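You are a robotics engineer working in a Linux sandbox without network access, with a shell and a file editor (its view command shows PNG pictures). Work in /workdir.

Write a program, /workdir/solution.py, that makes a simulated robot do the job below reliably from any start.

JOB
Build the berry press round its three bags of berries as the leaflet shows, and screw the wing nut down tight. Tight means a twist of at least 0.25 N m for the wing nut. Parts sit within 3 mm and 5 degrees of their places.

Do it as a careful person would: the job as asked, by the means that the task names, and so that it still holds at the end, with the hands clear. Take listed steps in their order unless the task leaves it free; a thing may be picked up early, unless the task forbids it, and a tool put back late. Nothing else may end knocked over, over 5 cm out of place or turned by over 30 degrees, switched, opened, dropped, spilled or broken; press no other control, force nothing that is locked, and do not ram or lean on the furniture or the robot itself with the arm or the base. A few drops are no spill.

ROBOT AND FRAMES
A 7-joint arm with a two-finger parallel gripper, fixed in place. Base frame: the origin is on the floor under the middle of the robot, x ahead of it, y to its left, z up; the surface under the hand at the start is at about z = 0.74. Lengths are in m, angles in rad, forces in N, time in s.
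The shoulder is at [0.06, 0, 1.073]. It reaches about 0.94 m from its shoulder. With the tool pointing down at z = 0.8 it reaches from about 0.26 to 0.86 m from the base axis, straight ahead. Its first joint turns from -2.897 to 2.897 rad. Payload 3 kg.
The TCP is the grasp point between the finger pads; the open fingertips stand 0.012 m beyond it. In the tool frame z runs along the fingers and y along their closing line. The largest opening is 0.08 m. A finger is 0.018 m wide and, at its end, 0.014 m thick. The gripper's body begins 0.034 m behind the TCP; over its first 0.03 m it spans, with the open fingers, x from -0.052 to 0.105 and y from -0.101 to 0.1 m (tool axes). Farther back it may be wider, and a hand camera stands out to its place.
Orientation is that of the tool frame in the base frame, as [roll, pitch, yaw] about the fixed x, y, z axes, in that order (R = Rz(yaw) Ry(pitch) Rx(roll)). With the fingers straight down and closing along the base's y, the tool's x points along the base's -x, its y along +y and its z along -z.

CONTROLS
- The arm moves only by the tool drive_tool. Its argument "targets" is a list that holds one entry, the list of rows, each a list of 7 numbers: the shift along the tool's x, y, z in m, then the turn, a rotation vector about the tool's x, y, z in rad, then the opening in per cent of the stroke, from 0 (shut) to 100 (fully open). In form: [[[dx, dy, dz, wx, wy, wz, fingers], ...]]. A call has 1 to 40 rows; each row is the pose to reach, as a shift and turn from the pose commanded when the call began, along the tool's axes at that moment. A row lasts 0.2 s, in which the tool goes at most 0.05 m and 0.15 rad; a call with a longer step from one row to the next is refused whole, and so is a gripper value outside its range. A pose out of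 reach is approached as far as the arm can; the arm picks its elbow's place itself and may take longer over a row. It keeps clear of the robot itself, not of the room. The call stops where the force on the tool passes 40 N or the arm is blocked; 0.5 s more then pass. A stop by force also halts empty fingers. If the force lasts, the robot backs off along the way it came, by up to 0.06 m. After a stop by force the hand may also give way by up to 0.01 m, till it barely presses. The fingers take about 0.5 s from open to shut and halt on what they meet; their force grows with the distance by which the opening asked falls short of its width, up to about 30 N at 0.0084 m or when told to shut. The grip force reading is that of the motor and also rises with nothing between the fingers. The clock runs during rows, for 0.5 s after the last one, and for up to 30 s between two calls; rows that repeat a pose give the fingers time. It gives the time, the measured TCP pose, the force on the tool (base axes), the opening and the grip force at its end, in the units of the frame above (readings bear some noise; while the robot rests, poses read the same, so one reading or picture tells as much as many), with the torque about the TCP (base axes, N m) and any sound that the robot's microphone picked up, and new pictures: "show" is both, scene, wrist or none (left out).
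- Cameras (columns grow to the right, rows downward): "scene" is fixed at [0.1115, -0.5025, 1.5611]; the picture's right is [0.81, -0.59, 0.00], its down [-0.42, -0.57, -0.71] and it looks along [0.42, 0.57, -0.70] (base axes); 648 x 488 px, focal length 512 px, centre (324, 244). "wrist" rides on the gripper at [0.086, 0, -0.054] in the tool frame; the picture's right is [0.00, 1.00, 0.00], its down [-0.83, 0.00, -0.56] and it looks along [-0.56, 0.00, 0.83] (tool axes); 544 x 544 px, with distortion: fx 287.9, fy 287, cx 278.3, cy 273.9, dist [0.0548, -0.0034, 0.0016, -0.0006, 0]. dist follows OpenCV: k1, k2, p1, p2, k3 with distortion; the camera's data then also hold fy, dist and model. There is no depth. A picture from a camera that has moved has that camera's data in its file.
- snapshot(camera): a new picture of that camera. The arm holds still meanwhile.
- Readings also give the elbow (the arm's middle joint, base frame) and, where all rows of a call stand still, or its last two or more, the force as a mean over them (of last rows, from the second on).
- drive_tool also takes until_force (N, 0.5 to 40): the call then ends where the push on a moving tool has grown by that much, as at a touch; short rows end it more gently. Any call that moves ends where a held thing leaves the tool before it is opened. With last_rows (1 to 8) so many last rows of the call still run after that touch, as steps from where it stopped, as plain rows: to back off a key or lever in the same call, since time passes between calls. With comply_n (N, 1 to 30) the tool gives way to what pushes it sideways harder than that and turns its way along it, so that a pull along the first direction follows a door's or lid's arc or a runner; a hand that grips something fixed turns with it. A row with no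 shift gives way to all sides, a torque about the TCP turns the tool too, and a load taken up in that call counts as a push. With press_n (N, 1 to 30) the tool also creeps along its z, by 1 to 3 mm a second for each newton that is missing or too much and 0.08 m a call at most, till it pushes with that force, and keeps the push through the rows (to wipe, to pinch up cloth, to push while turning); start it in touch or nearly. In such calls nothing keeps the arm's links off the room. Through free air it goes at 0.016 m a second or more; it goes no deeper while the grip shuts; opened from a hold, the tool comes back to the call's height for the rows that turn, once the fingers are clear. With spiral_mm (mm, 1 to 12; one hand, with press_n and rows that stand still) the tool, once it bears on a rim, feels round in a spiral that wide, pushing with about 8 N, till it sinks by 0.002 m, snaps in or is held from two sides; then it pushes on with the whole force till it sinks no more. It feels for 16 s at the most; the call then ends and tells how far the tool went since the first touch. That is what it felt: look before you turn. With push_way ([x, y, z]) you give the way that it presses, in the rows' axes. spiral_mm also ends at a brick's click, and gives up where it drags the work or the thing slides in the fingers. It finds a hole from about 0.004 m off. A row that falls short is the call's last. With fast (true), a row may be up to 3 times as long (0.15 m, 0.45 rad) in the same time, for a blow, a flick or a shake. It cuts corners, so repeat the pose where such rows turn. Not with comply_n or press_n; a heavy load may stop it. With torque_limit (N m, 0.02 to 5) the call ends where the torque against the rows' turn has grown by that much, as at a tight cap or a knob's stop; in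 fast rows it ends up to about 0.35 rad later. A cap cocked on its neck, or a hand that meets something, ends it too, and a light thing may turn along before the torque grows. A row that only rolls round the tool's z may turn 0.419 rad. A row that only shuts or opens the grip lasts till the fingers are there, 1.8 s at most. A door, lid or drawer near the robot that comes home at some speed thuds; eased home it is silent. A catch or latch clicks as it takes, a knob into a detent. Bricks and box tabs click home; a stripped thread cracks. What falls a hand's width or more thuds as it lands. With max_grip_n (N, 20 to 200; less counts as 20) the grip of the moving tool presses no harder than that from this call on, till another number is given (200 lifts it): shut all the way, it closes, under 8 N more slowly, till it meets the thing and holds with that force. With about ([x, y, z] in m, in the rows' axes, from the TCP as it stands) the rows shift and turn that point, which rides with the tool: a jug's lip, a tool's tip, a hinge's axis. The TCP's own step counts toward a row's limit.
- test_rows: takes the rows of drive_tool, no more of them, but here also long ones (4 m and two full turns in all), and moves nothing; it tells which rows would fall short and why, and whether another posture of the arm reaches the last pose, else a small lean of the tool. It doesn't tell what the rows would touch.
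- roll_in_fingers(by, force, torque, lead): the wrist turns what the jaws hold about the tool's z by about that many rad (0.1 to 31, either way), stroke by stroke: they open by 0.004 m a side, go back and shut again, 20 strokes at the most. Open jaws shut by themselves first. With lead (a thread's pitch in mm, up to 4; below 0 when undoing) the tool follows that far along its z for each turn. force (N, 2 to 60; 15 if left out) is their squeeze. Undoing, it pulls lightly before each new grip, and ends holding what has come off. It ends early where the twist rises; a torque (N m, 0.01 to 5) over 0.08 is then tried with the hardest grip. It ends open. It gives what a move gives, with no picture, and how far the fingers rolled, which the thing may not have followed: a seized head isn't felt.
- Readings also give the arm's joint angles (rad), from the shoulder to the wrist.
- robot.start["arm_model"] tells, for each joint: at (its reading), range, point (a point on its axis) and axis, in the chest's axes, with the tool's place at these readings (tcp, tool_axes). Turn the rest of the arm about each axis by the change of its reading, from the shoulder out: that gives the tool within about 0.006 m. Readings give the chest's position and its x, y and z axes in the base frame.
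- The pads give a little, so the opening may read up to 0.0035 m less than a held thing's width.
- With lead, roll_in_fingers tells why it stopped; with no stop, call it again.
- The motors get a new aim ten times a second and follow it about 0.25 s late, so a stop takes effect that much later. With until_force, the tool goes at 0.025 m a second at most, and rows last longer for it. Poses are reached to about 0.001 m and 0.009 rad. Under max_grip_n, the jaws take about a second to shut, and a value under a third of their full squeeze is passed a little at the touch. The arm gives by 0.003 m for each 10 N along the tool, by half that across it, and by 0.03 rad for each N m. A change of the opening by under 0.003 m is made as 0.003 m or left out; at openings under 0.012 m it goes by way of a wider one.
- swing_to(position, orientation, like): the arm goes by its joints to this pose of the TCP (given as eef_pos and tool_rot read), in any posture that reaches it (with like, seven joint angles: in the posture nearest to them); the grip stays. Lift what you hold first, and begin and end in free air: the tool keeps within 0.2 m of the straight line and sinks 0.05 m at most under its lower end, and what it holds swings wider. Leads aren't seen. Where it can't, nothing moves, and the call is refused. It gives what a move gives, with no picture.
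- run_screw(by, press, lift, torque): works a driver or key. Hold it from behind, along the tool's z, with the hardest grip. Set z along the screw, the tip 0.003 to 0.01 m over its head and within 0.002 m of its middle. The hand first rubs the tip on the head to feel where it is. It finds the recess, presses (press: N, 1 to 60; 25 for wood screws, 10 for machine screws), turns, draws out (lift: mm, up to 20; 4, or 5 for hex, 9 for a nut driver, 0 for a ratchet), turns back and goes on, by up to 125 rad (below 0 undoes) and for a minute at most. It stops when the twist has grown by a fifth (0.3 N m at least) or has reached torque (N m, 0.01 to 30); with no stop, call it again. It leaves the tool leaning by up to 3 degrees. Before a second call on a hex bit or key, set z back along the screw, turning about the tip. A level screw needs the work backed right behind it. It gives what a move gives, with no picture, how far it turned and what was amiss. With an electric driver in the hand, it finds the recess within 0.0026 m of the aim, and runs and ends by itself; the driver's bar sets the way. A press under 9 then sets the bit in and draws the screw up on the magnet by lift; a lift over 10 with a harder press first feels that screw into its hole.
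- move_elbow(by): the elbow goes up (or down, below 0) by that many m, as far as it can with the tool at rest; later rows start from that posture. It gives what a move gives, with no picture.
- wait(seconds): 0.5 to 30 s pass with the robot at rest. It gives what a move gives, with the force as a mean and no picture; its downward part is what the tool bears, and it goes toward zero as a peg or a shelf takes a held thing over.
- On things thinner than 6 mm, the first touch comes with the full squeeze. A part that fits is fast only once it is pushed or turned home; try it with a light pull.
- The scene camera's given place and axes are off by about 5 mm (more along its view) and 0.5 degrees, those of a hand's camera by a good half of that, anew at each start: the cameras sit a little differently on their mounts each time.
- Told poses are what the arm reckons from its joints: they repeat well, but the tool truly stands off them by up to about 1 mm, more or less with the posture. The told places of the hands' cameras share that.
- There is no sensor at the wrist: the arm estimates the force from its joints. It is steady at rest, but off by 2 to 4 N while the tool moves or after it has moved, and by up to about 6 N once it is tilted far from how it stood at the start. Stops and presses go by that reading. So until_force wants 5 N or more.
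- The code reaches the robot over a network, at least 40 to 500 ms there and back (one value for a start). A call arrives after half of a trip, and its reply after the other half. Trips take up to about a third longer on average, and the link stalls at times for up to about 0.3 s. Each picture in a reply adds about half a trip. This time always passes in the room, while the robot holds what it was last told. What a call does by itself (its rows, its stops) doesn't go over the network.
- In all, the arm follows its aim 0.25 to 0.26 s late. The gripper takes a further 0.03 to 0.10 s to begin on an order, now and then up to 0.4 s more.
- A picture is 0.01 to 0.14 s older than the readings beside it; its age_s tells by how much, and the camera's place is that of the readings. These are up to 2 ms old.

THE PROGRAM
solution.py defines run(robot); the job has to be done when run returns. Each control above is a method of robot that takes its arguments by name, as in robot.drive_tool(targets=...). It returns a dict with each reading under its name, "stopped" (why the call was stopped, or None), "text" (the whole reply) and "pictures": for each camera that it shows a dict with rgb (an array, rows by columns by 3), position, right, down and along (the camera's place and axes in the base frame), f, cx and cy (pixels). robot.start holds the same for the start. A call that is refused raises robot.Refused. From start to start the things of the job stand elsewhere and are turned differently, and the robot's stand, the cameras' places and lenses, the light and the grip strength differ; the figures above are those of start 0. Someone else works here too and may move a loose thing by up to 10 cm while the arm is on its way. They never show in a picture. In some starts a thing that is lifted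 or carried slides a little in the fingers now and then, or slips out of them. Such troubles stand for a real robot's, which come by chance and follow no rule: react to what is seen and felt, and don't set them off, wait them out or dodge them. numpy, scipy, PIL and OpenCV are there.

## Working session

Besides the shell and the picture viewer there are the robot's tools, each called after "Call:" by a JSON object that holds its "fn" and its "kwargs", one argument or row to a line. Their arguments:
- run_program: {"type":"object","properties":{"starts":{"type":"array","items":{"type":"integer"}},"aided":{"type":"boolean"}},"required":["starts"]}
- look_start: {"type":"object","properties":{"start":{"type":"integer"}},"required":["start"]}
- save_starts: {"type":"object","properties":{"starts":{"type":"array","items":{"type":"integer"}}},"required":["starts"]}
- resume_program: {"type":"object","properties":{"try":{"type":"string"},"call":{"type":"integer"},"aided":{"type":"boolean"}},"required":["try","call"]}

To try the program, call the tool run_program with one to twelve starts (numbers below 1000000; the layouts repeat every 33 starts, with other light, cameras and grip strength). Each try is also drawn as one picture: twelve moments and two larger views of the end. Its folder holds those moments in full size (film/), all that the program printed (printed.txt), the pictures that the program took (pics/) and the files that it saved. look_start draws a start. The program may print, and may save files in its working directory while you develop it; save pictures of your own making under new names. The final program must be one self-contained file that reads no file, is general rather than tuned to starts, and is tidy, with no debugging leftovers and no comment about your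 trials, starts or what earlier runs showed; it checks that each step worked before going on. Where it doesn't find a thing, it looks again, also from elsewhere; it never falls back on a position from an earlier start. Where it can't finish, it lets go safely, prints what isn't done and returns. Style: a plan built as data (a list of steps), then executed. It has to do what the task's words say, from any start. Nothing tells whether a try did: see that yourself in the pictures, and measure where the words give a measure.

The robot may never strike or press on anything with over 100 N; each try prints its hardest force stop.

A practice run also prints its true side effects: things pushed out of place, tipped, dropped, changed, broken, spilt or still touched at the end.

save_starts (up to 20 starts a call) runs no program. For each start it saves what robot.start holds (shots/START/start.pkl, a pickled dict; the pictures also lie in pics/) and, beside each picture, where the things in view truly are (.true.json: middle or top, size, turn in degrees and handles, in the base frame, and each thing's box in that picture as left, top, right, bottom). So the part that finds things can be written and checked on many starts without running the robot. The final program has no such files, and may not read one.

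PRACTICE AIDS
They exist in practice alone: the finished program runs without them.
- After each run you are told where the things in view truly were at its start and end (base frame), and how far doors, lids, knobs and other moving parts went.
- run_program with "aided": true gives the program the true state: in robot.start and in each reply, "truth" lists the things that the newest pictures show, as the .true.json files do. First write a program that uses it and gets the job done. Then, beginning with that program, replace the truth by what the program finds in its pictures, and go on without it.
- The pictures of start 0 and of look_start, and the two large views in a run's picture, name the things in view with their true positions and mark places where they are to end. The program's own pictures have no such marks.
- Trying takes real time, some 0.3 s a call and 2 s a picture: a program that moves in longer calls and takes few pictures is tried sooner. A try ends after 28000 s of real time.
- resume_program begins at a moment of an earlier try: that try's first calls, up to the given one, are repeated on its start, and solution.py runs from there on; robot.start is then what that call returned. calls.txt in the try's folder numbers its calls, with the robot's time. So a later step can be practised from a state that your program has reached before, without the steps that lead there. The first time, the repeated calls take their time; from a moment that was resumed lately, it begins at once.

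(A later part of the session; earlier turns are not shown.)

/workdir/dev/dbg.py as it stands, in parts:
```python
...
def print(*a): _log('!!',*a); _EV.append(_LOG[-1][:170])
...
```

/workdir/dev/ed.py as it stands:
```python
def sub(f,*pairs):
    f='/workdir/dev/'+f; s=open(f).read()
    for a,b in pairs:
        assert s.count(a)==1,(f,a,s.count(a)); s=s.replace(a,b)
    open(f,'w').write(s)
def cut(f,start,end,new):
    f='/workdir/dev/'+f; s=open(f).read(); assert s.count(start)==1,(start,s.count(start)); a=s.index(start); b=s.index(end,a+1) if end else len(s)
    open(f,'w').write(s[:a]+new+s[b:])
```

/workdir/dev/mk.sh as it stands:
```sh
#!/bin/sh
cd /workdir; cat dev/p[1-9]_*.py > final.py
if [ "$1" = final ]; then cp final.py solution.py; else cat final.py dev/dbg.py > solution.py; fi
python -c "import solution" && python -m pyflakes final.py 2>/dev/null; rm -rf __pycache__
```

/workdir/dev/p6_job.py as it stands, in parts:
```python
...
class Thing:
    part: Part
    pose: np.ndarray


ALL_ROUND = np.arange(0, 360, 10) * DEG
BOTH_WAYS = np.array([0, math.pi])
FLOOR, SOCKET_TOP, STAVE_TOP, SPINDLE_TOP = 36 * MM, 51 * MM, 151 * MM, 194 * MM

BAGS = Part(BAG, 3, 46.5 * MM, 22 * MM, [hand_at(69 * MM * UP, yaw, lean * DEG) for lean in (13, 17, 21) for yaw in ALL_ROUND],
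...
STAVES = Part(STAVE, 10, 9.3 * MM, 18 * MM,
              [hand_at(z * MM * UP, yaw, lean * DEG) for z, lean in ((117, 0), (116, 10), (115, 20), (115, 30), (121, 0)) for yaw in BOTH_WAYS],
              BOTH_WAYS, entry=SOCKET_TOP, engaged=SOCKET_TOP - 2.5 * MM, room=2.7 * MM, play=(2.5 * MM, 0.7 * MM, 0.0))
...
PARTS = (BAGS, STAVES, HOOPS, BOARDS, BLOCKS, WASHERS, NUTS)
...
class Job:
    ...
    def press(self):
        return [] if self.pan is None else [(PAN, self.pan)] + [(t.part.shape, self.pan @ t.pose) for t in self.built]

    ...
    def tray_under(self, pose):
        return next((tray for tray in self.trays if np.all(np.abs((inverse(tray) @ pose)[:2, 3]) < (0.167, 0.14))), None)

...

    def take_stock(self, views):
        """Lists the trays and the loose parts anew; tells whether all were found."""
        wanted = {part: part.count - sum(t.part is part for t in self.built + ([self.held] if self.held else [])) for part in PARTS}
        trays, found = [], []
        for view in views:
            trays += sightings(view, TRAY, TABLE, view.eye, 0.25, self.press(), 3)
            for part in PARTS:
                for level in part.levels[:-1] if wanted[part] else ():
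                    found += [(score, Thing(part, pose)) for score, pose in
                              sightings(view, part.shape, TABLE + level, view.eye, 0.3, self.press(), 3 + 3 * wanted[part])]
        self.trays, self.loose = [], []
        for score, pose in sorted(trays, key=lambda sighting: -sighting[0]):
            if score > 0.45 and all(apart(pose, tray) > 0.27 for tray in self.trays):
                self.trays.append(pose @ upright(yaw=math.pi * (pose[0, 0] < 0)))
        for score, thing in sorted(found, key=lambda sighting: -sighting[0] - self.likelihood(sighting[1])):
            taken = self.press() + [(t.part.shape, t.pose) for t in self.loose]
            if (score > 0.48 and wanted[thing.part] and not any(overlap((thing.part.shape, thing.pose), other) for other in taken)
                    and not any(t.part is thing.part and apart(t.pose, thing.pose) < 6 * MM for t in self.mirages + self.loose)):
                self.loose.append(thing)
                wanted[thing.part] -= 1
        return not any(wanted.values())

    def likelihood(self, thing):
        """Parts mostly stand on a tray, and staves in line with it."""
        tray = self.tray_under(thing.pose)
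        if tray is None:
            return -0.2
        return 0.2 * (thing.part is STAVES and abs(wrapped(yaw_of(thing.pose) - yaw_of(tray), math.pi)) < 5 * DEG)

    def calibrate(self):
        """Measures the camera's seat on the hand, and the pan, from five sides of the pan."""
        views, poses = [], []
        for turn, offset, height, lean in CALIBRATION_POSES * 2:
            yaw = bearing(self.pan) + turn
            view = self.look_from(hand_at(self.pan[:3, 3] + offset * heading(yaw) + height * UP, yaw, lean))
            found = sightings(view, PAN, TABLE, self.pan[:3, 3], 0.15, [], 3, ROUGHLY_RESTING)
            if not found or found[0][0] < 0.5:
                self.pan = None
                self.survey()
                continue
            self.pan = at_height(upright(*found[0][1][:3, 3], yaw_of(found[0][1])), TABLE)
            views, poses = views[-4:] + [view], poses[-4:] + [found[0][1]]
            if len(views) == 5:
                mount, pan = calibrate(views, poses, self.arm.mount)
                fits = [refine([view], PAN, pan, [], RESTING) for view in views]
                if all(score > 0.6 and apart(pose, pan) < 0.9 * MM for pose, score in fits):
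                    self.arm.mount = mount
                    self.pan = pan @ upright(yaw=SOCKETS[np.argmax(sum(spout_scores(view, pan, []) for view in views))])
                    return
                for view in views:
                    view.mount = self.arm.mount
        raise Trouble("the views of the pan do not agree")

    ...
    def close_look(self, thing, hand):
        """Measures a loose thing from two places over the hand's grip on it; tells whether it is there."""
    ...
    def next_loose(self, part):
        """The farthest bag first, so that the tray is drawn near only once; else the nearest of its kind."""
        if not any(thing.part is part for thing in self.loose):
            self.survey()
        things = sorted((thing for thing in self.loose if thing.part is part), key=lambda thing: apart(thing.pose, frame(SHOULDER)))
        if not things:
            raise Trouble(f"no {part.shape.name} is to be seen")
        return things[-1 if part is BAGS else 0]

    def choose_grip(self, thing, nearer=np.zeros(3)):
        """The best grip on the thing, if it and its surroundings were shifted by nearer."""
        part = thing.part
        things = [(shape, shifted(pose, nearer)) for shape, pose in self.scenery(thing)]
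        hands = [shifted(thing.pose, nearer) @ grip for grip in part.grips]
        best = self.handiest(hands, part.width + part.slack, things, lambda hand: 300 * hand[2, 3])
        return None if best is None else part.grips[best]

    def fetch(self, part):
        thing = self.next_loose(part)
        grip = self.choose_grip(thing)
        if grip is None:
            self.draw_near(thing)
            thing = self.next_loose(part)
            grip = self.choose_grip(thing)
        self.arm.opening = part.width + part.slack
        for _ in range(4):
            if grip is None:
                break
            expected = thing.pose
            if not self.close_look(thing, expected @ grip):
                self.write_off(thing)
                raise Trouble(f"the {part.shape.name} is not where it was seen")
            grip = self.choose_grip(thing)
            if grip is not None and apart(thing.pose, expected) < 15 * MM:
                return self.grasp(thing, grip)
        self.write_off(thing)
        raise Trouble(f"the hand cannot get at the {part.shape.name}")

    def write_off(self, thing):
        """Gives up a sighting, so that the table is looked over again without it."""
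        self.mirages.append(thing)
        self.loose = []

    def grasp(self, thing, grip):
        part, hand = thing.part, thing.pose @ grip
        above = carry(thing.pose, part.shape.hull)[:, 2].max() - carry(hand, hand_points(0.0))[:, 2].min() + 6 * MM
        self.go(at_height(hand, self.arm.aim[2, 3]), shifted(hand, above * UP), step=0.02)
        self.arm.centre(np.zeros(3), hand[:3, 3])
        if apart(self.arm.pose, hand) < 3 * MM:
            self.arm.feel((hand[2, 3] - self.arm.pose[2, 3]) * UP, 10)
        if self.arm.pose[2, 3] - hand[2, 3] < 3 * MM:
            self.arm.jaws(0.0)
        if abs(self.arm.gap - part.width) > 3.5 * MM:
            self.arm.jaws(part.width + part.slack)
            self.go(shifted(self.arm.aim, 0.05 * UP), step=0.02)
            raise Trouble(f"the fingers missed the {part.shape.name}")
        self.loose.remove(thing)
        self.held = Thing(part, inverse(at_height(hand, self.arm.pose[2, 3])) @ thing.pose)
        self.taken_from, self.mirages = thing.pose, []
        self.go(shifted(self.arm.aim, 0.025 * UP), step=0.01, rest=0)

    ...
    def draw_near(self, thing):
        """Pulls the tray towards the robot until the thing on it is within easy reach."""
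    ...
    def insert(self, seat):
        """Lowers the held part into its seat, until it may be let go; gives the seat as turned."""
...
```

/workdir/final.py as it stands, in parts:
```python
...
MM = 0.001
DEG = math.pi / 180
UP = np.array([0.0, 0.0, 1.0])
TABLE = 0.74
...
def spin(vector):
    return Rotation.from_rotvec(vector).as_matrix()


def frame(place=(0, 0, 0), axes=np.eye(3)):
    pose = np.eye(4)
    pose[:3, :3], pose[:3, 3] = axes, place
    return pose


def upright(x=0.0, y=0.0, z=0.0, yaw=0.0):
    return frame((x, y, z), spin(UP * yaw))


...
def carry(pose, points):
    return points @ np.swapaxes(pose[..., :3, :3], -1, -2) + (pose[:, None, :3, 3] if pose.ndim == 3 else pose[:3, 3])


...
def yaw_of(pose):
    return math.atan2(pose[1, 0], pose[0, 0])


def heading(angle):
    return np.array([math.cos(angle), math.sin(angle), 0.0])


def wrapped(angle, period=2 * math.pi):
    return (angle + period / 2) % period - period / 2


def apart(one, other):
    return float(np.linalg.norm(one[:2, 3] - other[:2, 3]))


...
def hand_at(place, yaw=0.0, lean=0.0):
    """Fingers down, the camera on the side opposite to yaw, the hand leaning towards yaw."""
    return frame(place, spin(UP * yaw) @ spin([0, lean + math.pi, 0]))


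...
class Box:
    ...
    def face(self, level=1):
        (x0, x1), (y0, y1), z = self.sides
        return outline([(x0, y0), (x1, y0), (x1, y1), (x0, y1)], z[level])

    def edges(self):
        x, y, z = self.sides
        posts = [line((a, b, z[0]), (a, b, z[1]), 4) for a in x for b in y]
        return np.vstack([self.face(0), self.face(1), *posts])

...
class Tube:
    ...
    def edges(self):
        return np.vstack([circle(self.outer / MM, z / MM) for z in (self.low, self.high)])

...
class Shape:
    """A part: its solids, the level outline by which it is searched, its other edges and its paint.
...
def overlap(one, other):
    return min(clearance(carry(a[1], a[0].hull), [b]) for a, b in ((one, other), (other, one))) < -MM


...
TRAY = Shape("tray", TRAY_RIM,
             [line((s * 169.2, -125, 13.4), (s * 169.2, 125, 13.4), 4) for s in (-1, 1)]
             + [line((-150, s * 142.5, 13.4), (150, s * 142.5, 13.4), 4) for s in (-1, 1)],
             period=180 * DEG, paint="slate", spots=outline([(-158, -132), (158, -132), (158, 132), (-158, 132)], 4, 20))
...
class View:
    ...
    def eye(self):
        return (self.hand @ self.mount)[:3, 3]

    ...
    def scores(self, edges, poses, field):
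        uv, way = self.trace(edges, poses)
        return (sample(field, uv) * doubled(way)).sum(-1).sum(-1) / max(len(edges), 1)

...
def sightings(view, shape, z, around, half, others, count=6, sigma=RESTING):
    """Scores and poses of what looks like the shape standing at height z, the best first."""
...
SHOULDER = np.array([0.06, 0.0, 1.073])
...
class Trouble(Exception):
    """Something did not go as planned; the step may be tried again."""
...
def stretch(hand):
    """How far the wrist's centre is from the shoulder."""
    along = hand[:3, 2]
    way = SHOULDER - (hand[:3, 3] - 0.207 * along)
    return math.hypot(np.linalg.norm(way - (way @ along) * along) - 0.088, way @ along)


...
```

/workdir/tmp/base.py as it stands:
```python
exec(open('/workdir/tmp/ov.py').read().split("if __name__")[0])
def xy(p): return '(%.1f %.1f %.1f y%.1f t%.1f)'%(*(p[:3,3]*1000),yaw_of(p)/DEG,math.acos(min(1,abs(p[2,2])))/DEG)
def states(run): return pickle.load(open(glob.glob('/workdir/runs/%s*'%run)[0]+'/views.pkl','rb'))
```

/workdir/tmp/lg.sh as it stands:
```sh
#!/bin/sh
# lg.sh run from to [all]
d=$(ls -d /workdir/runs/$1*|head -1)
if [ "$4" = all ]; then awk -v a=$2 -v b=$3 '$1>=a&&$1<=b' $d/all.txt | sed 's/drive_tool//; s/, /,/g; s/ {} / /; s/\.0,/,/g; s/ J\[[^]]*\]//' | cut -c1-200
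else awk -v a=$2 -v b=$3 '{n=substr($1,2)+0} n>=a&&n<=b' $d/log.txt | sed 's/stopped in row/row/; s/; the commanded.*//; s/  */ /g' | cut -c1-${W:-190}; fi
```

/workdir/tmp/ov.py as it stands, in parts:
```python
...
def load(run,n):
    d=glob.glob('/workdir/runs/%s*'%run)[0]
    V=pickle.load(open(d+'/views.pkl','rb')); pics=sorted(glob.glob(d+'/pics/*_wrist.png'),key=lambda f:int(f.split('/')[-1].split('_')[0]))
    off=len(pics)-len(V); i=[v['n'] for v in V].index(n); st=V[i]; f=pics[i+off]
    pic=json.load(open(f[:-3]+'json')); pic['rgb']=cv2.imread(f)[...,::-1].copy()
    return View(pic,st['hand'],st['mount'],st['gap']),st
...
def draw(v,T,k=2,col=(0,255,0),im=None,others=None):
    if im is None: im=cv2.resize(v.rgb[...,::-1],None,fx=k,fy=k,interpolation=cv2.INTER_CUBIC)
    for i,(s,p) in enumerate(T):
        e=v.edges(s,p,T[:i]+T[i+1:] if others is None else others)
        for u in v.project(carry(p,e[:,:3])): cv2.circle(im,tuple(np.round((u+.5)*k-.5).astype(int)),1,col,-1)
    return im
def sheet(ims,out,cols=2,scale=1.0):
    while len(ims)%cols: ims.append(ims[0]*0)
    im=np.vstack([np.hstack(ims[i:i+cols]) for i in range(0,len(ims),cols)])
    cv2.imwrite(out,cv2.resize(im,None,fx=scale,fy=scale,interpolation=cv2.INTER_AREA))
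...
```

```bash
cd /workdir; W=200 tmp/lg.sh 028_start31 279 340; tmp/lg.sh 028_start31 318 329 all; ls runs/028_start31/film
```

```text
[280 0s] stop {'seconds': 0.5} [0.6651, 0.1041, 0.9877] F [-0.3, -0.7, -1.6] T [0.13, -0.2, -0.24] gap 0.0267 
[281 508s] STEP x
[282 508s] track pan 0.65 n 300 [-0.3 -0. 0. ] [-0. 0. -0.]
[282 508s] track hoop 0.91 n 313 [ 2.8 -2.8 -0.2] [-0. 0.2 0. ]
[287 522s] track pan 0.70 n 315 [ 0.7 0.3 -0. ] [ 0. -0. 0.2]
[287 522s] track hoop 0.95 n 335 [-1.1 0.1 -0.4] [ 0. -0.2 -0. ]
[287 522s] STEP lay the board on the bags
[291 529s] tri board 0.90 (459.5 -86.7 743.7 y93.0 t0.3)
[291 529s] tri board 0.42 (459.9 -70.5 742.5 y93.0 t2.2)
[291 529s] close True board (459.5 -86.8 744.0 y93.0 t0.0) hand (461.0 -52.5 841.6 y-87.0 t0.0)
[297 539s] track board held 0.83 n 249 [ 0.4 0.2 -0.2] [-0. -0.2 0. ]
[297 539s] held (30.3 0.2 27.1 y-180.0 t0.2)
[300 551s] in (0.4 0.4 0.0 y-0.0 t0.1) F [-4.1, -1.3, 4.0]
[303 555s] track board 0.89 n 296 [-0.2 0.2 -0.1] [ 0.2 0.4 -0.1]
[303 555s] STEP put the block on the board
[307 562s] tri block 0.88 (634.8 -231.3 743.7 y-0.0 t0.3)
[307 562s] tri block 0.41 (635.0 -230.8 721.8 y0.0 t5.2)
[307 562s] close True block (634.6 -231.4 744.0 y-0.0 t0.0) hand (639.0 -231.3 838.4 y-89.8 t0.1)
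[315 576s] track block held 0.75 n 86 [ 0.4 0.2 -0.2] [-0.5 0.1 0. ]
[315 576s] held (0.5 0.4 24.8 y-90.0 t0.5)
[315 576s] track pan 0.83 n 142 [-0.2 -0.3 -0. ] [0. 0. 0.2]
[317 584s] in (0.9 0.6 0.2 y-0.1 t0.0) F [-3.4, 0.5, 4.6]
[320 588s] track pan 0.78 n 168 [-0. -0.3 -0. ] [ 0. 0. -0.]
[320 588s] track block 0.85 n 113 [0.9 0.3 0.6] [0.3 0.1 0. ]
[320 588s] STEP put the washer on the block
[321 588s] stop {} [0.8031, 0.0245, 0.875] F [0.3, -0.3, -1.3] T [0.13, -0.03, -0.1] gap 0.0571 row 12: the force on the tool passed its limit at 40 N (the readings are from after the stop)
[321 592s] !! put the washer on the block: the arm was stopped: row 12: the force on the tool passed its limit at 40 N (the readings are from after the stop)
[322 592s] stop {} [0.8028, 0.0247, 0.8726] F [-0.4, 0.6, 0.0] T [-0.1, 0.0, -0.16] gap 0.0571 row 6: the force on the tool passed its limit at 40 N (the readings are from after the stop)
[322 594s] !! put the washer on the block: the arm was stopped: row 6: the force on the tool passed its limit at 40 N (the readings are from after the stop)
[325 595s] stop {} [0.8482, 0.0255, 0.8357] F [-1.5, -1.1, -0.7] T [0.22, -0.21, -0.08] gap 0.0571 row 8: the force on the tool passed its limit at 40 N (the readings are from after the stop)
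[325 598s] !! put the washer on the block: the arm was stopped: row 8: the force on the tool passed its limit at 40 N (the readings are from after the stop)
[329 603s] tri washer 0.11 (822.8 50.4 744.1 y-0.0 t2.6)
[329 603s] tri washer 0.11 (854.5 52.9 738.9 y-0.2 t5.3)
[329 603s] tri washer 0.09 (851.6 10.6 740.6 y0.0 t2.9)
[329 603s] tri washer 0.09 (855.4 50.9 735.0 y0.0 t2.2)
[329 603s] close False washer (847.3 24.9 752.0 y-0.0 t0.0) hand (846.5 24.9 831.8 y-89.8 t0.1)
[329 603s] !! put the washer on the block: the washer is not where it was seen
[335 614s] stock True pan (608.5 151.9 740.0 y179.7 t0.0) trays ['(591.3 458.6 740.0 y-4.2 t0.0)', '(553.7 -143.6 740.0 y3.0 t0.0)'] ['washer(550 -239 752)', 'nut(464 -224 744)']
[339 628s] tri washer 0.88 (549.7 -239.1 751.5 y0.0 t0.8)
[339 628s] tri washer 0.30 (537.2 -243.8 751.0 y0.0 t1.9)
[339 628s] tri washer 0.88 (549.7 -239.1 751.5 y0.0 t0.8)
[339 628s] tri washer 0.31 (536.6 -243.2 750.4 y-0.1 t5.3)
[339 628s] close True washer (549.7 -239.0 751.5 y-0.0 t0.0) hand (549.8 -239.0 831.9 y-50.0 t0.1)
318 585.4  n2 last[0,0,0,0,0,0,80.0] -> [609.5,153.2,907.0] rpy[0.5,0,89.6] F[-1.7,-0.5,-0.3] T[0.09,-0.28,-0.06] gap 0.0644 
319 587.6  n8 last[-0.2,-0.7,-85,0,0,0,80.0] -> [609.1,152.4,989.0] rpy[0.5,0,89.6] F[-1,-0.6,-0.7] T[0.12,-0.13,-0.08] gap 0.0644 
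321 591.5  n12 last[127.1,-193.2,128.9,-0.5,0.1,-0.3,71.8] -> [803.1,24.5,875.0] rpy[0.1,0,89.7] F[0.3,-0.3,-1.3] T[0.13,-0.03,-0.1] gap 0.0571 stopped in row 12: the force on the tool passed its limi
322 593.5  n6 last[-0.4,0.8,13,-0.1,-0,-0.3,71.8] -> [802.8,24.7,872.6] rpy[0.1,0,89.7] F[-0.4,0.6,0.0] T[-0.1,0,-0.16] gap 0.0571 stopped in row 6: the force on the tool passed its limit at 
323 595.4  n6 last[-0.2,0.5,10.6,-0.1,-0,-0.3,71.8] -> [801.8,24.9,861.7] rpy[0.1,0,90.2] F[0,0.6,-0.7] T[0.04,-0.16,0.03] gap 0.0571 
325 598.0  n8 last[0,-45.1,29.9,-0,0,0.1,71.8] -> [848.2,25.5,835.7] rpy[-0.1,0,90.2] F[-1.5,-1.1,-0.7] T[0.22,-0.21,-0.08] gap 0.0571 stopped in row 8: the force on the tool passed its limit at 
326 600.4  n8 last[0.4,46,-26.2,0.1,-0,0.2,71.8] -> [801.8,25,861.4] rpy[-0.2,0,90.2] F[-0.2,0.7,-0.4] T[0.08,-0.18,-0.22] gap 0.0571 
328 602.8  n8 last[0.1,-45.1,29.8,0.1,-0,0.1,71.8] -> [846.5,24.9,831.8] rpy[-0.1,0,90.2] F[-1.2,0,-2.4] T[0.05,-0.26,-0.13] gap 0.0571 
00_0s.png
01_47s.png
02_77s.png
03_122s.png
04_156s.png
05_226s.png
06_281s.png
07_394s.png
08_490s.png
09_682s.png
10_800s.png
11_893s.png
```

View /workdir/runs/028_start31/film/09_682s.png

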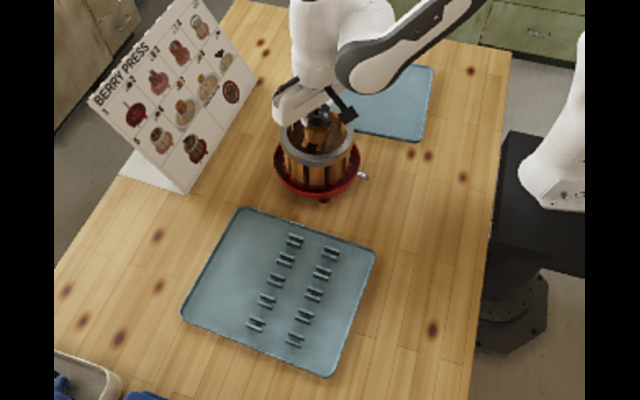

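```bash
cd /workdir && ls; ls shots | tr '\n' ' '; python - <<'E'
import json,glob
f=sorted(glob.glob('/workdir/shots/0/pics/*scene*.true.json')+glob.glob('/workdir/shots/0/*scene*.true.json'))
print(f); d=json.load(open(f[0])); print(type(d)); 
for t in (d if isinstance(d,list) else d.get('things',d)): print(str(t)[:200])
E
```

```text
dev
final.py
pics
runs
shots
solution.py
start0
tmp
0 1 10 11 12 13 14 15 16 17 18 19 2 20 21 22 23 24 25 26 27 28 29 3 30 31 32 4 5 6 7 8 9 ['/workdir/shots/0/pics/000_scene.true.json']
<class 'dict'>
{'name': 'berry press pan', 'centre': [0.601, 0.091, 0.837], 'size': [0.208, 0.235, 0.194], 'yaw': -85.0, 'tilt': 0, 'foot_top_z': [0.74, 0.934], 'box': [302, 185, 399, 287]}
{'name': 'muslin berry bag', 'centre': [0.737, 0.487, 0.783], 'size': [0.048, 0.047, 0.078], 'yaw': -95.0, 'tilt': 0, 'foot_top_z': [0.744, 0.822], 'box': [285, 123, 303, 155]}
{'name': 'muslin berry bag', 'centre': [0.729, 0.397, 0.783], 'size': [0.048, 0.047, 0.078], 'yaw': -95.0, 'tilt': 0, 'foot_top_z': [0.744, 0.822], 'box': [302, 140, 321, 172]}
{'name': 'muslin berry bag', 'centre': [0.722, 0.307, 0.783], 'size': [0.048, 0.047, 0.078], 'yaw': -95.0, 'tilt': 0, 'foot_top_z': [0.744, 0.822], 'box': [320, 157, 340, 191]}
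{'name': 'press stave', 'centre': [0.558, 0.511, 0.801], 'size': [0.01, 0.034, 0.115], 'yaw': -95.0, 'tilt': 0, 'foot_top_z': [0.744, 0.859], 'box': [221, 131, 236, 173]}
{'name': 'press stave', 'centre': [0.554, 0.461, 0.801], 'size': [0.01, 0.034, 0.115], 'yaw': -95.0, 'tilt': 0, 'foot_top_z': [0.744, 0.859], 'box': [229, 140, 245, 183]}
{'name': 'press stave', 'centre': [0.55, 0.411, 0.801], 'size': [0.01, 0.034, 0.115], 'yaw': -95.0, 'tilt': 0, 'foot_top_z': [0.744, 0.859], 'box': [238, 150, 254, 193]}
{'name': 'press stave', 'centre': [0.546, 0.361, 0.801], 'size': [0.01, 0.034, 0.115], 'yaw': -95.0, 'tilt': 0, 'foot_top_z': [0.744, 0.859], 'box': [247, 161, 263, 205]}
{'name': 'press stave', 'centre': [0.542, 0.312, 0.801], 'size': [0.01, 0.034, 0.115], 'yaw': -95.0, 'tilt': 0, 'foot_top_z': [0.744, 0.859], 'box': [257, 172, 275, 216]}
{'name': 'press stave', 'centre': [0.643, 0.504, 0.801], 'size': [0.01, 0.034, 0.115], 'yaw': -95.0, 'tilt': 0, 'foot_top_z': [0.744, 0.859], 'box': [252, 121, 266, 162]}
{'name': 'press stave', 'centre': [0.639, 0.454, 0.801], 'size': [0.01, 0.034, 0.115], 'yaw': -95.0, 'tilt': 0, 'foot_top_z': [0.744, 0.859], 'box': [261, 130, 276, 172]}
{'name': 'press stave', 'centre': [0.635, 0.404, 0.801], 'size': [0.01, 0.034, 0.115], 'yaw': -95.0, 'tilt': 0, 'foot_top_z': [0.744, 0.859], 'box': [270, 140, 285, 182]}
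{'name': 'press stave', 'centre': [0.631, 0.355, 0.801], 'size': [0.01, 0.034, 0.115], 'yaw': -95.0, 'tilt': 0, 'foot_top_z': [0.744, 0.859], 'box': [280, 150, 295, 193]}
{'name': 'press stave', 'centre': [0.627, 0.305, 0.801], 'size': [0.01, 0.034, 0.115], 'yaw': -95.0, 'tilt': 0, 'foot_top_z': [0.744, 0.859], 'box': [290, 160, 306, 204]}
{'name': 'basket hoop', 'centre': [0.694, -0.197, 0.754], 'size': [0.166, 0.166, 0.021], 'yaw': -91.0, 'tilt': 0, 'foot_top_z': [0.744, 0.765], 'box': [429, 284, 518, 359]}
{'name': 'pressing board', 'centre': [0.534, -0.179, 0.758], 'size': [0.123, 0.123, 0.028], 'yaw': -91.0, 'tilt': 0, 'foot_top_z': [0.744, 0.772], 'box': [372, 325, 440, 387]}
```

```bash
cd /workdir && python - <<'E'
import sys; sys.path.insert(0,'dev')
from ed import *
cut('p6_job.py','    def take_stock(self','    def calibrate(self','''    def take_stock(self, views):
        """Lists the trays and the loose parts anew; tells whether all were found."""
        wanted = {part: part.count - sum(t.part is part for t in self.built + ([self.held] if self.held else [])) for part in PARTS}
        trays, found = [], []
        for view in views:
            trays += sightings(view, TRAY, TABLE, view.eye, 0.25, self.press(), 3)
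            for part in PARTS:
                for level in part.levels[:-1] if wanted[part] else ():
                    found += [(score, Thing(part, pose), view) for score, pose in
                              sightings(view, part.shape, TABLE + level, view.eye, 0.3, self.press(), 3 + 3 * wanted[part]) if score > 0.48]
        self.trays, self.loose = [], []
        for score, pose in sorted(trays, key=lambda sighting: -sighting[0]):
            if score > 0.45 and all(apart(pose, tray) > 0.27 for tray in self.trays):
                self.trays.append(pose @ upright(yaw=math.pi * (pose[0, 0] < 0)))
        for _, thing, view in sorted(found, key=lambda sighting: -sighting[0] - self.likelihood(sighting[1])):
            taken = self.press() + [(t.part.shape, t.pose) for t in self.loose]
            # Off the trays, a picture on the leaflet may look like a part, but not from two places.
            borne_out = self.tray_under(thing.pose) is not None or any(alike(thing, t) for _, t, other in found if other is not view)
            if (wanted[thing.part] and borne_out and not any(alike(thing, t) for t in self.mirages + self.loose)
                    and not any(overlap((thing.part.shape, thing.pose), other) for other in taken)):
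                self.loose.append(thing)
                wanted[thing.part] -= 1
        return not any(wanted.values())

    def likelihood(self, thing):
        """Parts mostly stand on a tray, and staves in line with it."""
        tray = self.tray_under(thing.pose)
        if tray is None:
            return -0.2
        return 0.2 * (thing.part is STAVES and abs(wrapped(yaw_of(thing.pose) - yaw_of(tray), math.pi)) < 5 * DEG)

''')
sub('p6_job.py',
("""    part: Part
    pose: np.ndarray

""","""    part: Part
    pose: np.ndarray


def alike(one, other):
    return one.part is other.part and apart(one.pose, other.pose) < 7 * MM

"""),
("""        if not things:
            raise Trouble""","""        if not things:
            self.mirages = []
            raise Trouble"""),
)
cut('p6_job.py','    def fetch(self','    def grasp(self','''    def fetch(self, part):
        thing = self.next_loose(part)
        if self.choose_grip(thing) is None:
            self.draw_near(thing)
            thing = self.next_loose(part)
        try:
            grip = self.home_in(thing)
        except Trouble:         # the table is to be looked over again, without this sighting
            self.mirages.append(thing)
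            self.loose = []
            raise
        self.grasp(thing, grip)

    def home_in(self, thing):
        """Looks closely until the hand is over the thing; gives the grip to take."""
        part, grip = thing.part, self.choose_grip(thing)
        self.arm.opening = part.width + part.slack
        for _ in range(4):
            if grip is None:
                break
            expected = thing.pose
            if not self.close_look(thing, expected @ grip):
                raise Trouble(f"the {part.shape.name} is not where it was seen")
            grip = self.choose_grip(thing)
            if grip is not None and apart(thing.pose, expected) < 15 * MM:
                return grip
        raise Trouble(f"the hand cannot get at the {part.shape.name}")

''')
E
dev/mk.sh; python - <<'E'
import pickle
s=pickle.load(open('/workdir/shots/0/start.pkl','rb')); print(s['arm_model'])
E
```

```text
{'at': [0.7374, -0.14975, 0.00681, 2.39197, 0.0007, 0.89815, 0.74368], 'range': [[-2.86234, 2.86234], [-1.72788, 1.72788], [-2.86234, 2.86234], [0.10472, 3.03687], [-2.86234, 2.86234], [-0.57596, 3.12414], [-3.64774, 2.07694]], 'point': [[0.06, 0.0, 0.0], [0.06, 0.0, 0.0], [0.0251, -0.0317, 0.3125], [0.0851, 0.0236, 0.3248], [0.3442, 0.2618, 0.1505], [0.3442, 0.2618, 0.1505], [0.4091, 0.3215, 0.0436]], 'axis': [[0.0, 0.0, 1.0], [-0.6724, 0.7402, 0.0], [-0.1104, -0.1003, 0.9888], [-0.6773, 0.7357, -0.001], [0.5764, 0.5299, -0.6221], [-0.677, 0.736, -0.0004], [0.0012, 0.0006, -1.0]], 'slides': [False, False, False, False, False, False, False], 'tcp': [0.4092, 0.3215, -0.0564], 'tool_axes': [[-1.0, 0.0, -0.0012], [0.0, 1.0, 0.0006], [0.0012, 0.0006, -1.0]]}
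```

```bash
cd /workdir && cat > tmp/ik.py <<'E'
exec(open('/workdir/tmp/base.py').read())
from scipy.optimize import least_squares
M=pickle.load(open('/workdir/shots/0/start.pkl','rb'))['arm_model']
P=np.array(M['point'])+[0,0,1.073]; A=np.array(M['axis']); q0=np.array(M['at']); T0=frame(np.array(M['tcp'])+[0,0,1.073],np.array(M['tool_axes']).T)
def fk(q):
    T=np.eye(4); pts=[]
    for p,a,d in zip(P,A,q-q0):
        pts.append(carry(T,p)); R=spin(a/np.linalg.norm(a)*d); T=T@frame(p-R@p,R)
    return T@T0,np.array(pts)
def ik(H,q):
    def f(q):
        T,_=fk(q); return np.r_[(T[:3,3]-H[:3,3])*3,Rotation.from_matrix(T[:3,:3]@H[:3,:3].T).as_rotvec(),q[2]*0.1]
    return least_squares(f,q).x
if __name__=='__main__':
  for r in (0.5,0.6):
    for L in (62,90):
        for tau in (-90,-60,60,90,120,150):
            place=SHOULDER*[1,1,0]+r*heading(0.7)+0.84*UP
            q=q0.copy(); q[6]=-tau*DEG
            for l in np.linspace(0,L,8):
                H=hand_at(place,0.7+tau*DEG,l*DEG); q=ik(H,q)
            _,pts=fk(q)
            print(r,L,tau,np.round(q,2),'wrist',np.round(pts[5]*1000-[0,0,740]),'elbow z %.0f'%(pts[3][2]*1000-740),'stretch %.3f'%stretch(H))
E
python tmp/ik.py; python tmp/ov.py 025_start13 tmp/o.png $(python -c "
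import pickle;V=pickle.load(open('/workdir/runs/025_start13/views.pkl','rb'));print(' '.join('%dr'%v['n'] for v in V[-2:]))")
```

```text
0.5 62 -90 [0.39 0.52 0.   2.13 1.07 1.28 0.49] wrist [505. 184. 266.] elbow z 566 stretch 0.463
0.5 62 -60 [0.44 0.68 0.   1.82 0.67 1.57 0.44] wrist [566. 238. 268.] elbow z 526 stretch 0.553
0.5 62 60 [ 0.96  0.68 -0.    1.82 -0.67  1.57 -0.44] wrist [380. 459. 268.] elbow z 526 stretch 0.553
0.5 62 90 [ 1.01  0.52  0.    2.13 -1.07  1.28 -0.49] wrist [317. 407. 266.] elbow z 566 stretch 0.463
0.5 62 120 [ 0.97  0.38 -0.    2.39 -1.62  1.02 -0.42] wrist [294. 337. 268.] elbow z 596 stretch 0.375
0.5 62 150 [ 0.84  0.29 -0.    2.53 -2.33  0.85 -0.26] wrist [306. 275. 272.] elbow z 611 stretch 0.328
0.5 90 -90 [0.28 0.78 0.   1.95 1.19 1.73 0.38] wrist [551. 143. 182.] elbow z 500 stretch 0.508
0.5 90 -60 [0.37 0.99 0.   1.52 0.82 2.04 0.45] wrist [624. 216. 179.] elbow z 439 stretch 0.610
0.5 90 60 [ 1.03  0.99 -0.    1.52 -0.82  2.04 -0.45] wrist [368. 519. 179.] elbow z 439 stretch 0.610
0.5 90 90 [ 1.12  0.78 -0.    1.95 -1.19  1.73 -0.38] wrist [284. 459. 182.] elbow z 500 stretch 0.508
0.5 90 120 [ 1.12  0.62  0.    2.3  -1.67  1.55 -0.22] wrist [241. 374. 186.] elbow z 542 stretch 0.406
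0.5 90 150 [ 1.    0.52 -0.    2.56 -2.31  1.53 -0.04] wrist [239. 282. 188.] elbow z 566 stretch 0.340
0.6 62 -90 [0.43 0.72 0.   1.78 1.07 1.33 0.64] wrist [575. 238. 259.] elbow z 516 stretch 0.555
0.6 62 -60 [ 0.46  0.95 -0.    1.33  0.7   1.73  0.59] wrist [642. 290. 262.] elbow z 449 stretch 0.648
0.6 62 60 [ 0.94  0.95 -0.    1.33 -0.7   1.73 -0.59] wrist [445. 524. 262.] elbow z 450 stretch 0.648
0.6 62 90 [ 0.97  0.72 -0.    1.78 -1.07  1.33 -0.64] wrist [382. 467. 260.] elbow z 516 stretch 0.555
0.6 62 120 [ 0.91  0.56  0.    2.08 -1.58  1.   -0.58] wrist [363. 391. 262.] elbow z 558 stretch 0.467
0.6 62 150 [ 0.79  0.47 -0.    2.21 -2.28  0.74 -0.39] wrist [382. 328. 269.] elbow z 577 stretch 0.420
0.6 90 -90 [0.34 0.96 0.   1.58 1.27 1.77 0.57] wrist [616. 198. 174.] elbow z 446 stretch 0.593
0.6 90 -60 [0.39 1.34 0.   0.87 0.99 2.21 0.74] wrist [693. 260. 165.] elbow z 326 stretch 0.699
0.6 90 60 [ 1.01  1.34  0.    0.87 -0.99  2.21 -0.74] wrist [424. 580. 165.] elbow z 326 stretch 0.699
0.6 90 90 [ 1.06  0.96  0.    1.58 -1.27  1.77 -0.57] wrist [349. 514. 174.] elbow z 446 stretch 0.593
0.6 90 120 [ 1.04  0.75  0.    2.01 -1.75  1.5  -0.38] wrist [313. 427. 182.] elbow z 507 stretch 0.490
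0.6 90 150 [ 0.92  0.63  0.    2.27 -2.39  1.4  -0.16] wrist [318. 336. 187.] elbow z 540 stretch 0.428
```

```bash
cd /workdir && grep -n "close True stave\|STEP stand stave \(9\|10\)" runs/027_start31/log.txt | cut -c1-130 && cat > tmp/s2.py <<'E'
exec(open('/workdir/tmp/base.py').read())
import re
run='027_start31'; log=open('/workdir/runs/%s/log.txt'%run).read()
m=re.findall(r'\[(\d+) \d+s\]   close True stave \(([-\d.]+) ([-\d.]+) ([-\d.]+) y([-\d.]+)',log)
poses=[upright(float(x)*MM,float(y)*MM,float(z)*MM,float(a)*DEG) for n,x,y,z,a in m]
L,a,b,h=map(float,sys.argv[1:5])
W=[Box((-L,L),y,(0,h)) for y in ((a,b),(-b,-a))]
SL=Shape('slot',W,[w.face() for w in W],[w.face(0) for w in W])
n=int(m[-1][0]); ims=[]
for k in (n-2,n):
    v,st=load(run,k); im=draw(v,[(SL,p) for p in poses[:-1]],k=3,others=[]); ims.append(im[:1150,100:1500])
sheet(ims,'tmp/o.png',2,0.65)
E
python tmp/s2.py 15 5.7 8.7 20
```

```text
66:[74 170s]   close True stave (510.8 363.6 744.0 y175.7 t0.0) hand (512.1 366.8 930.9 y-3.5 t0.2)
77:[91 199s]   close True stave (514.2 413.6 744.0 y176.0 t0.0) hand (515.1 416.5 931.0 y-3.8 t0.0)
88:[109 228s]   close True stave (595.8 357.4 744.0 y175.9 t0.0) hand (596.4 360.5 930.9 y-2.8 t0.1)
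99:[128 258s]   close True stave (517.9 463.4 744.0 y175.8 t0.0) hand (518.8 466.8 931.0 y-3.8 t0.1)
110:[145 288s]   close True stave (598.9 407.8 744.0 y176.2 t0.0) hand (599.3 411.0 931.1 y176.5 t0.1)
122:[167 324s]   close True stave (521.3 513.7 744.0 y176.0 t0.0) hand (522.2 516.6 931.1 y175.8 t0.2)
134:[189 362s]   close True stave (602.7 457.6 744.0 y175.9 t0.0) hand (603.4 461.2 931.8 y-3.8 t0.1)
145:[208 391s]   close True stave (525.1 563.4 744.0 y-4.3 t0.0) hand (525.4 566.2 931.8 y-4.9 t0.1)
153:[221 412s] STEP stand stave 9 in its socket
156:[225 418s]   close True stave (606.1 507.3 744.0 y175.9 t0.0) hand (606.8 510.4 930.8 y-5.1 t0.2)
164:[239 441s] STEP stand stave 10 in its socket
167:[243 447s]   close True stave (609.9 557.1 744.0 y-4.2 t0.0) hand (610.7 560.2 930.1 y-4.5 t10.2)
```

View /workdir/tmp/o.png

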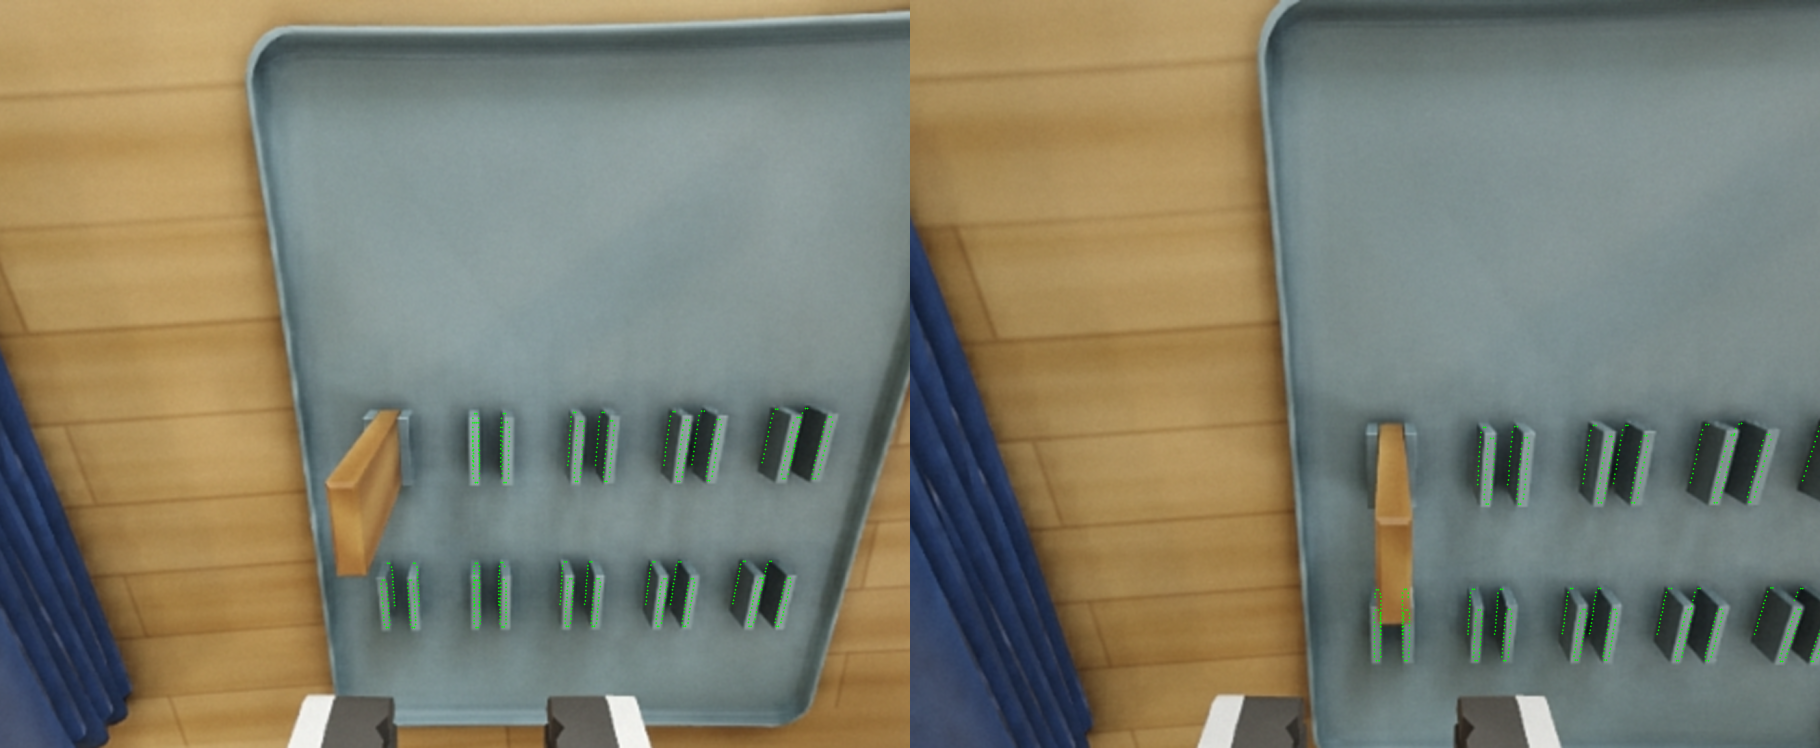

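```bash
cd /workdir && cat >> tmp/s2.py <<'E'
VS=[load(run,k)[0] for k in (n-2,n)]
def sc(x):
    L,a,b,h=x; W=[Box((-L,L),y,(0,h)) for y in ((a,b),(-b,-a))]; SL=Shape('slot',W,[w.face() for w in W],[w.face(0) for w in W])
    return np.mean([v.scores(v.edges(SL,p,[]),p,v.sharp+v.soft*.5) for v in VS for p in poses[:-1]])
x=np.array([18,5.9,10.4,21.])
for it in range(3):
    for i,r in enumerate((4,1.5,1.5,5)):
        c=[x+np.eye(4)[i]*d for d in np.linspace(-r,r,11)/(it+1)]; x=max(c,key=sc)
print(x,sc(x))
E
python tmp/s2.py 15 5.7 8.7 20
```

```text
[16.93333333  6.45       10.7        20.83333333] 1.1146112717971717
```

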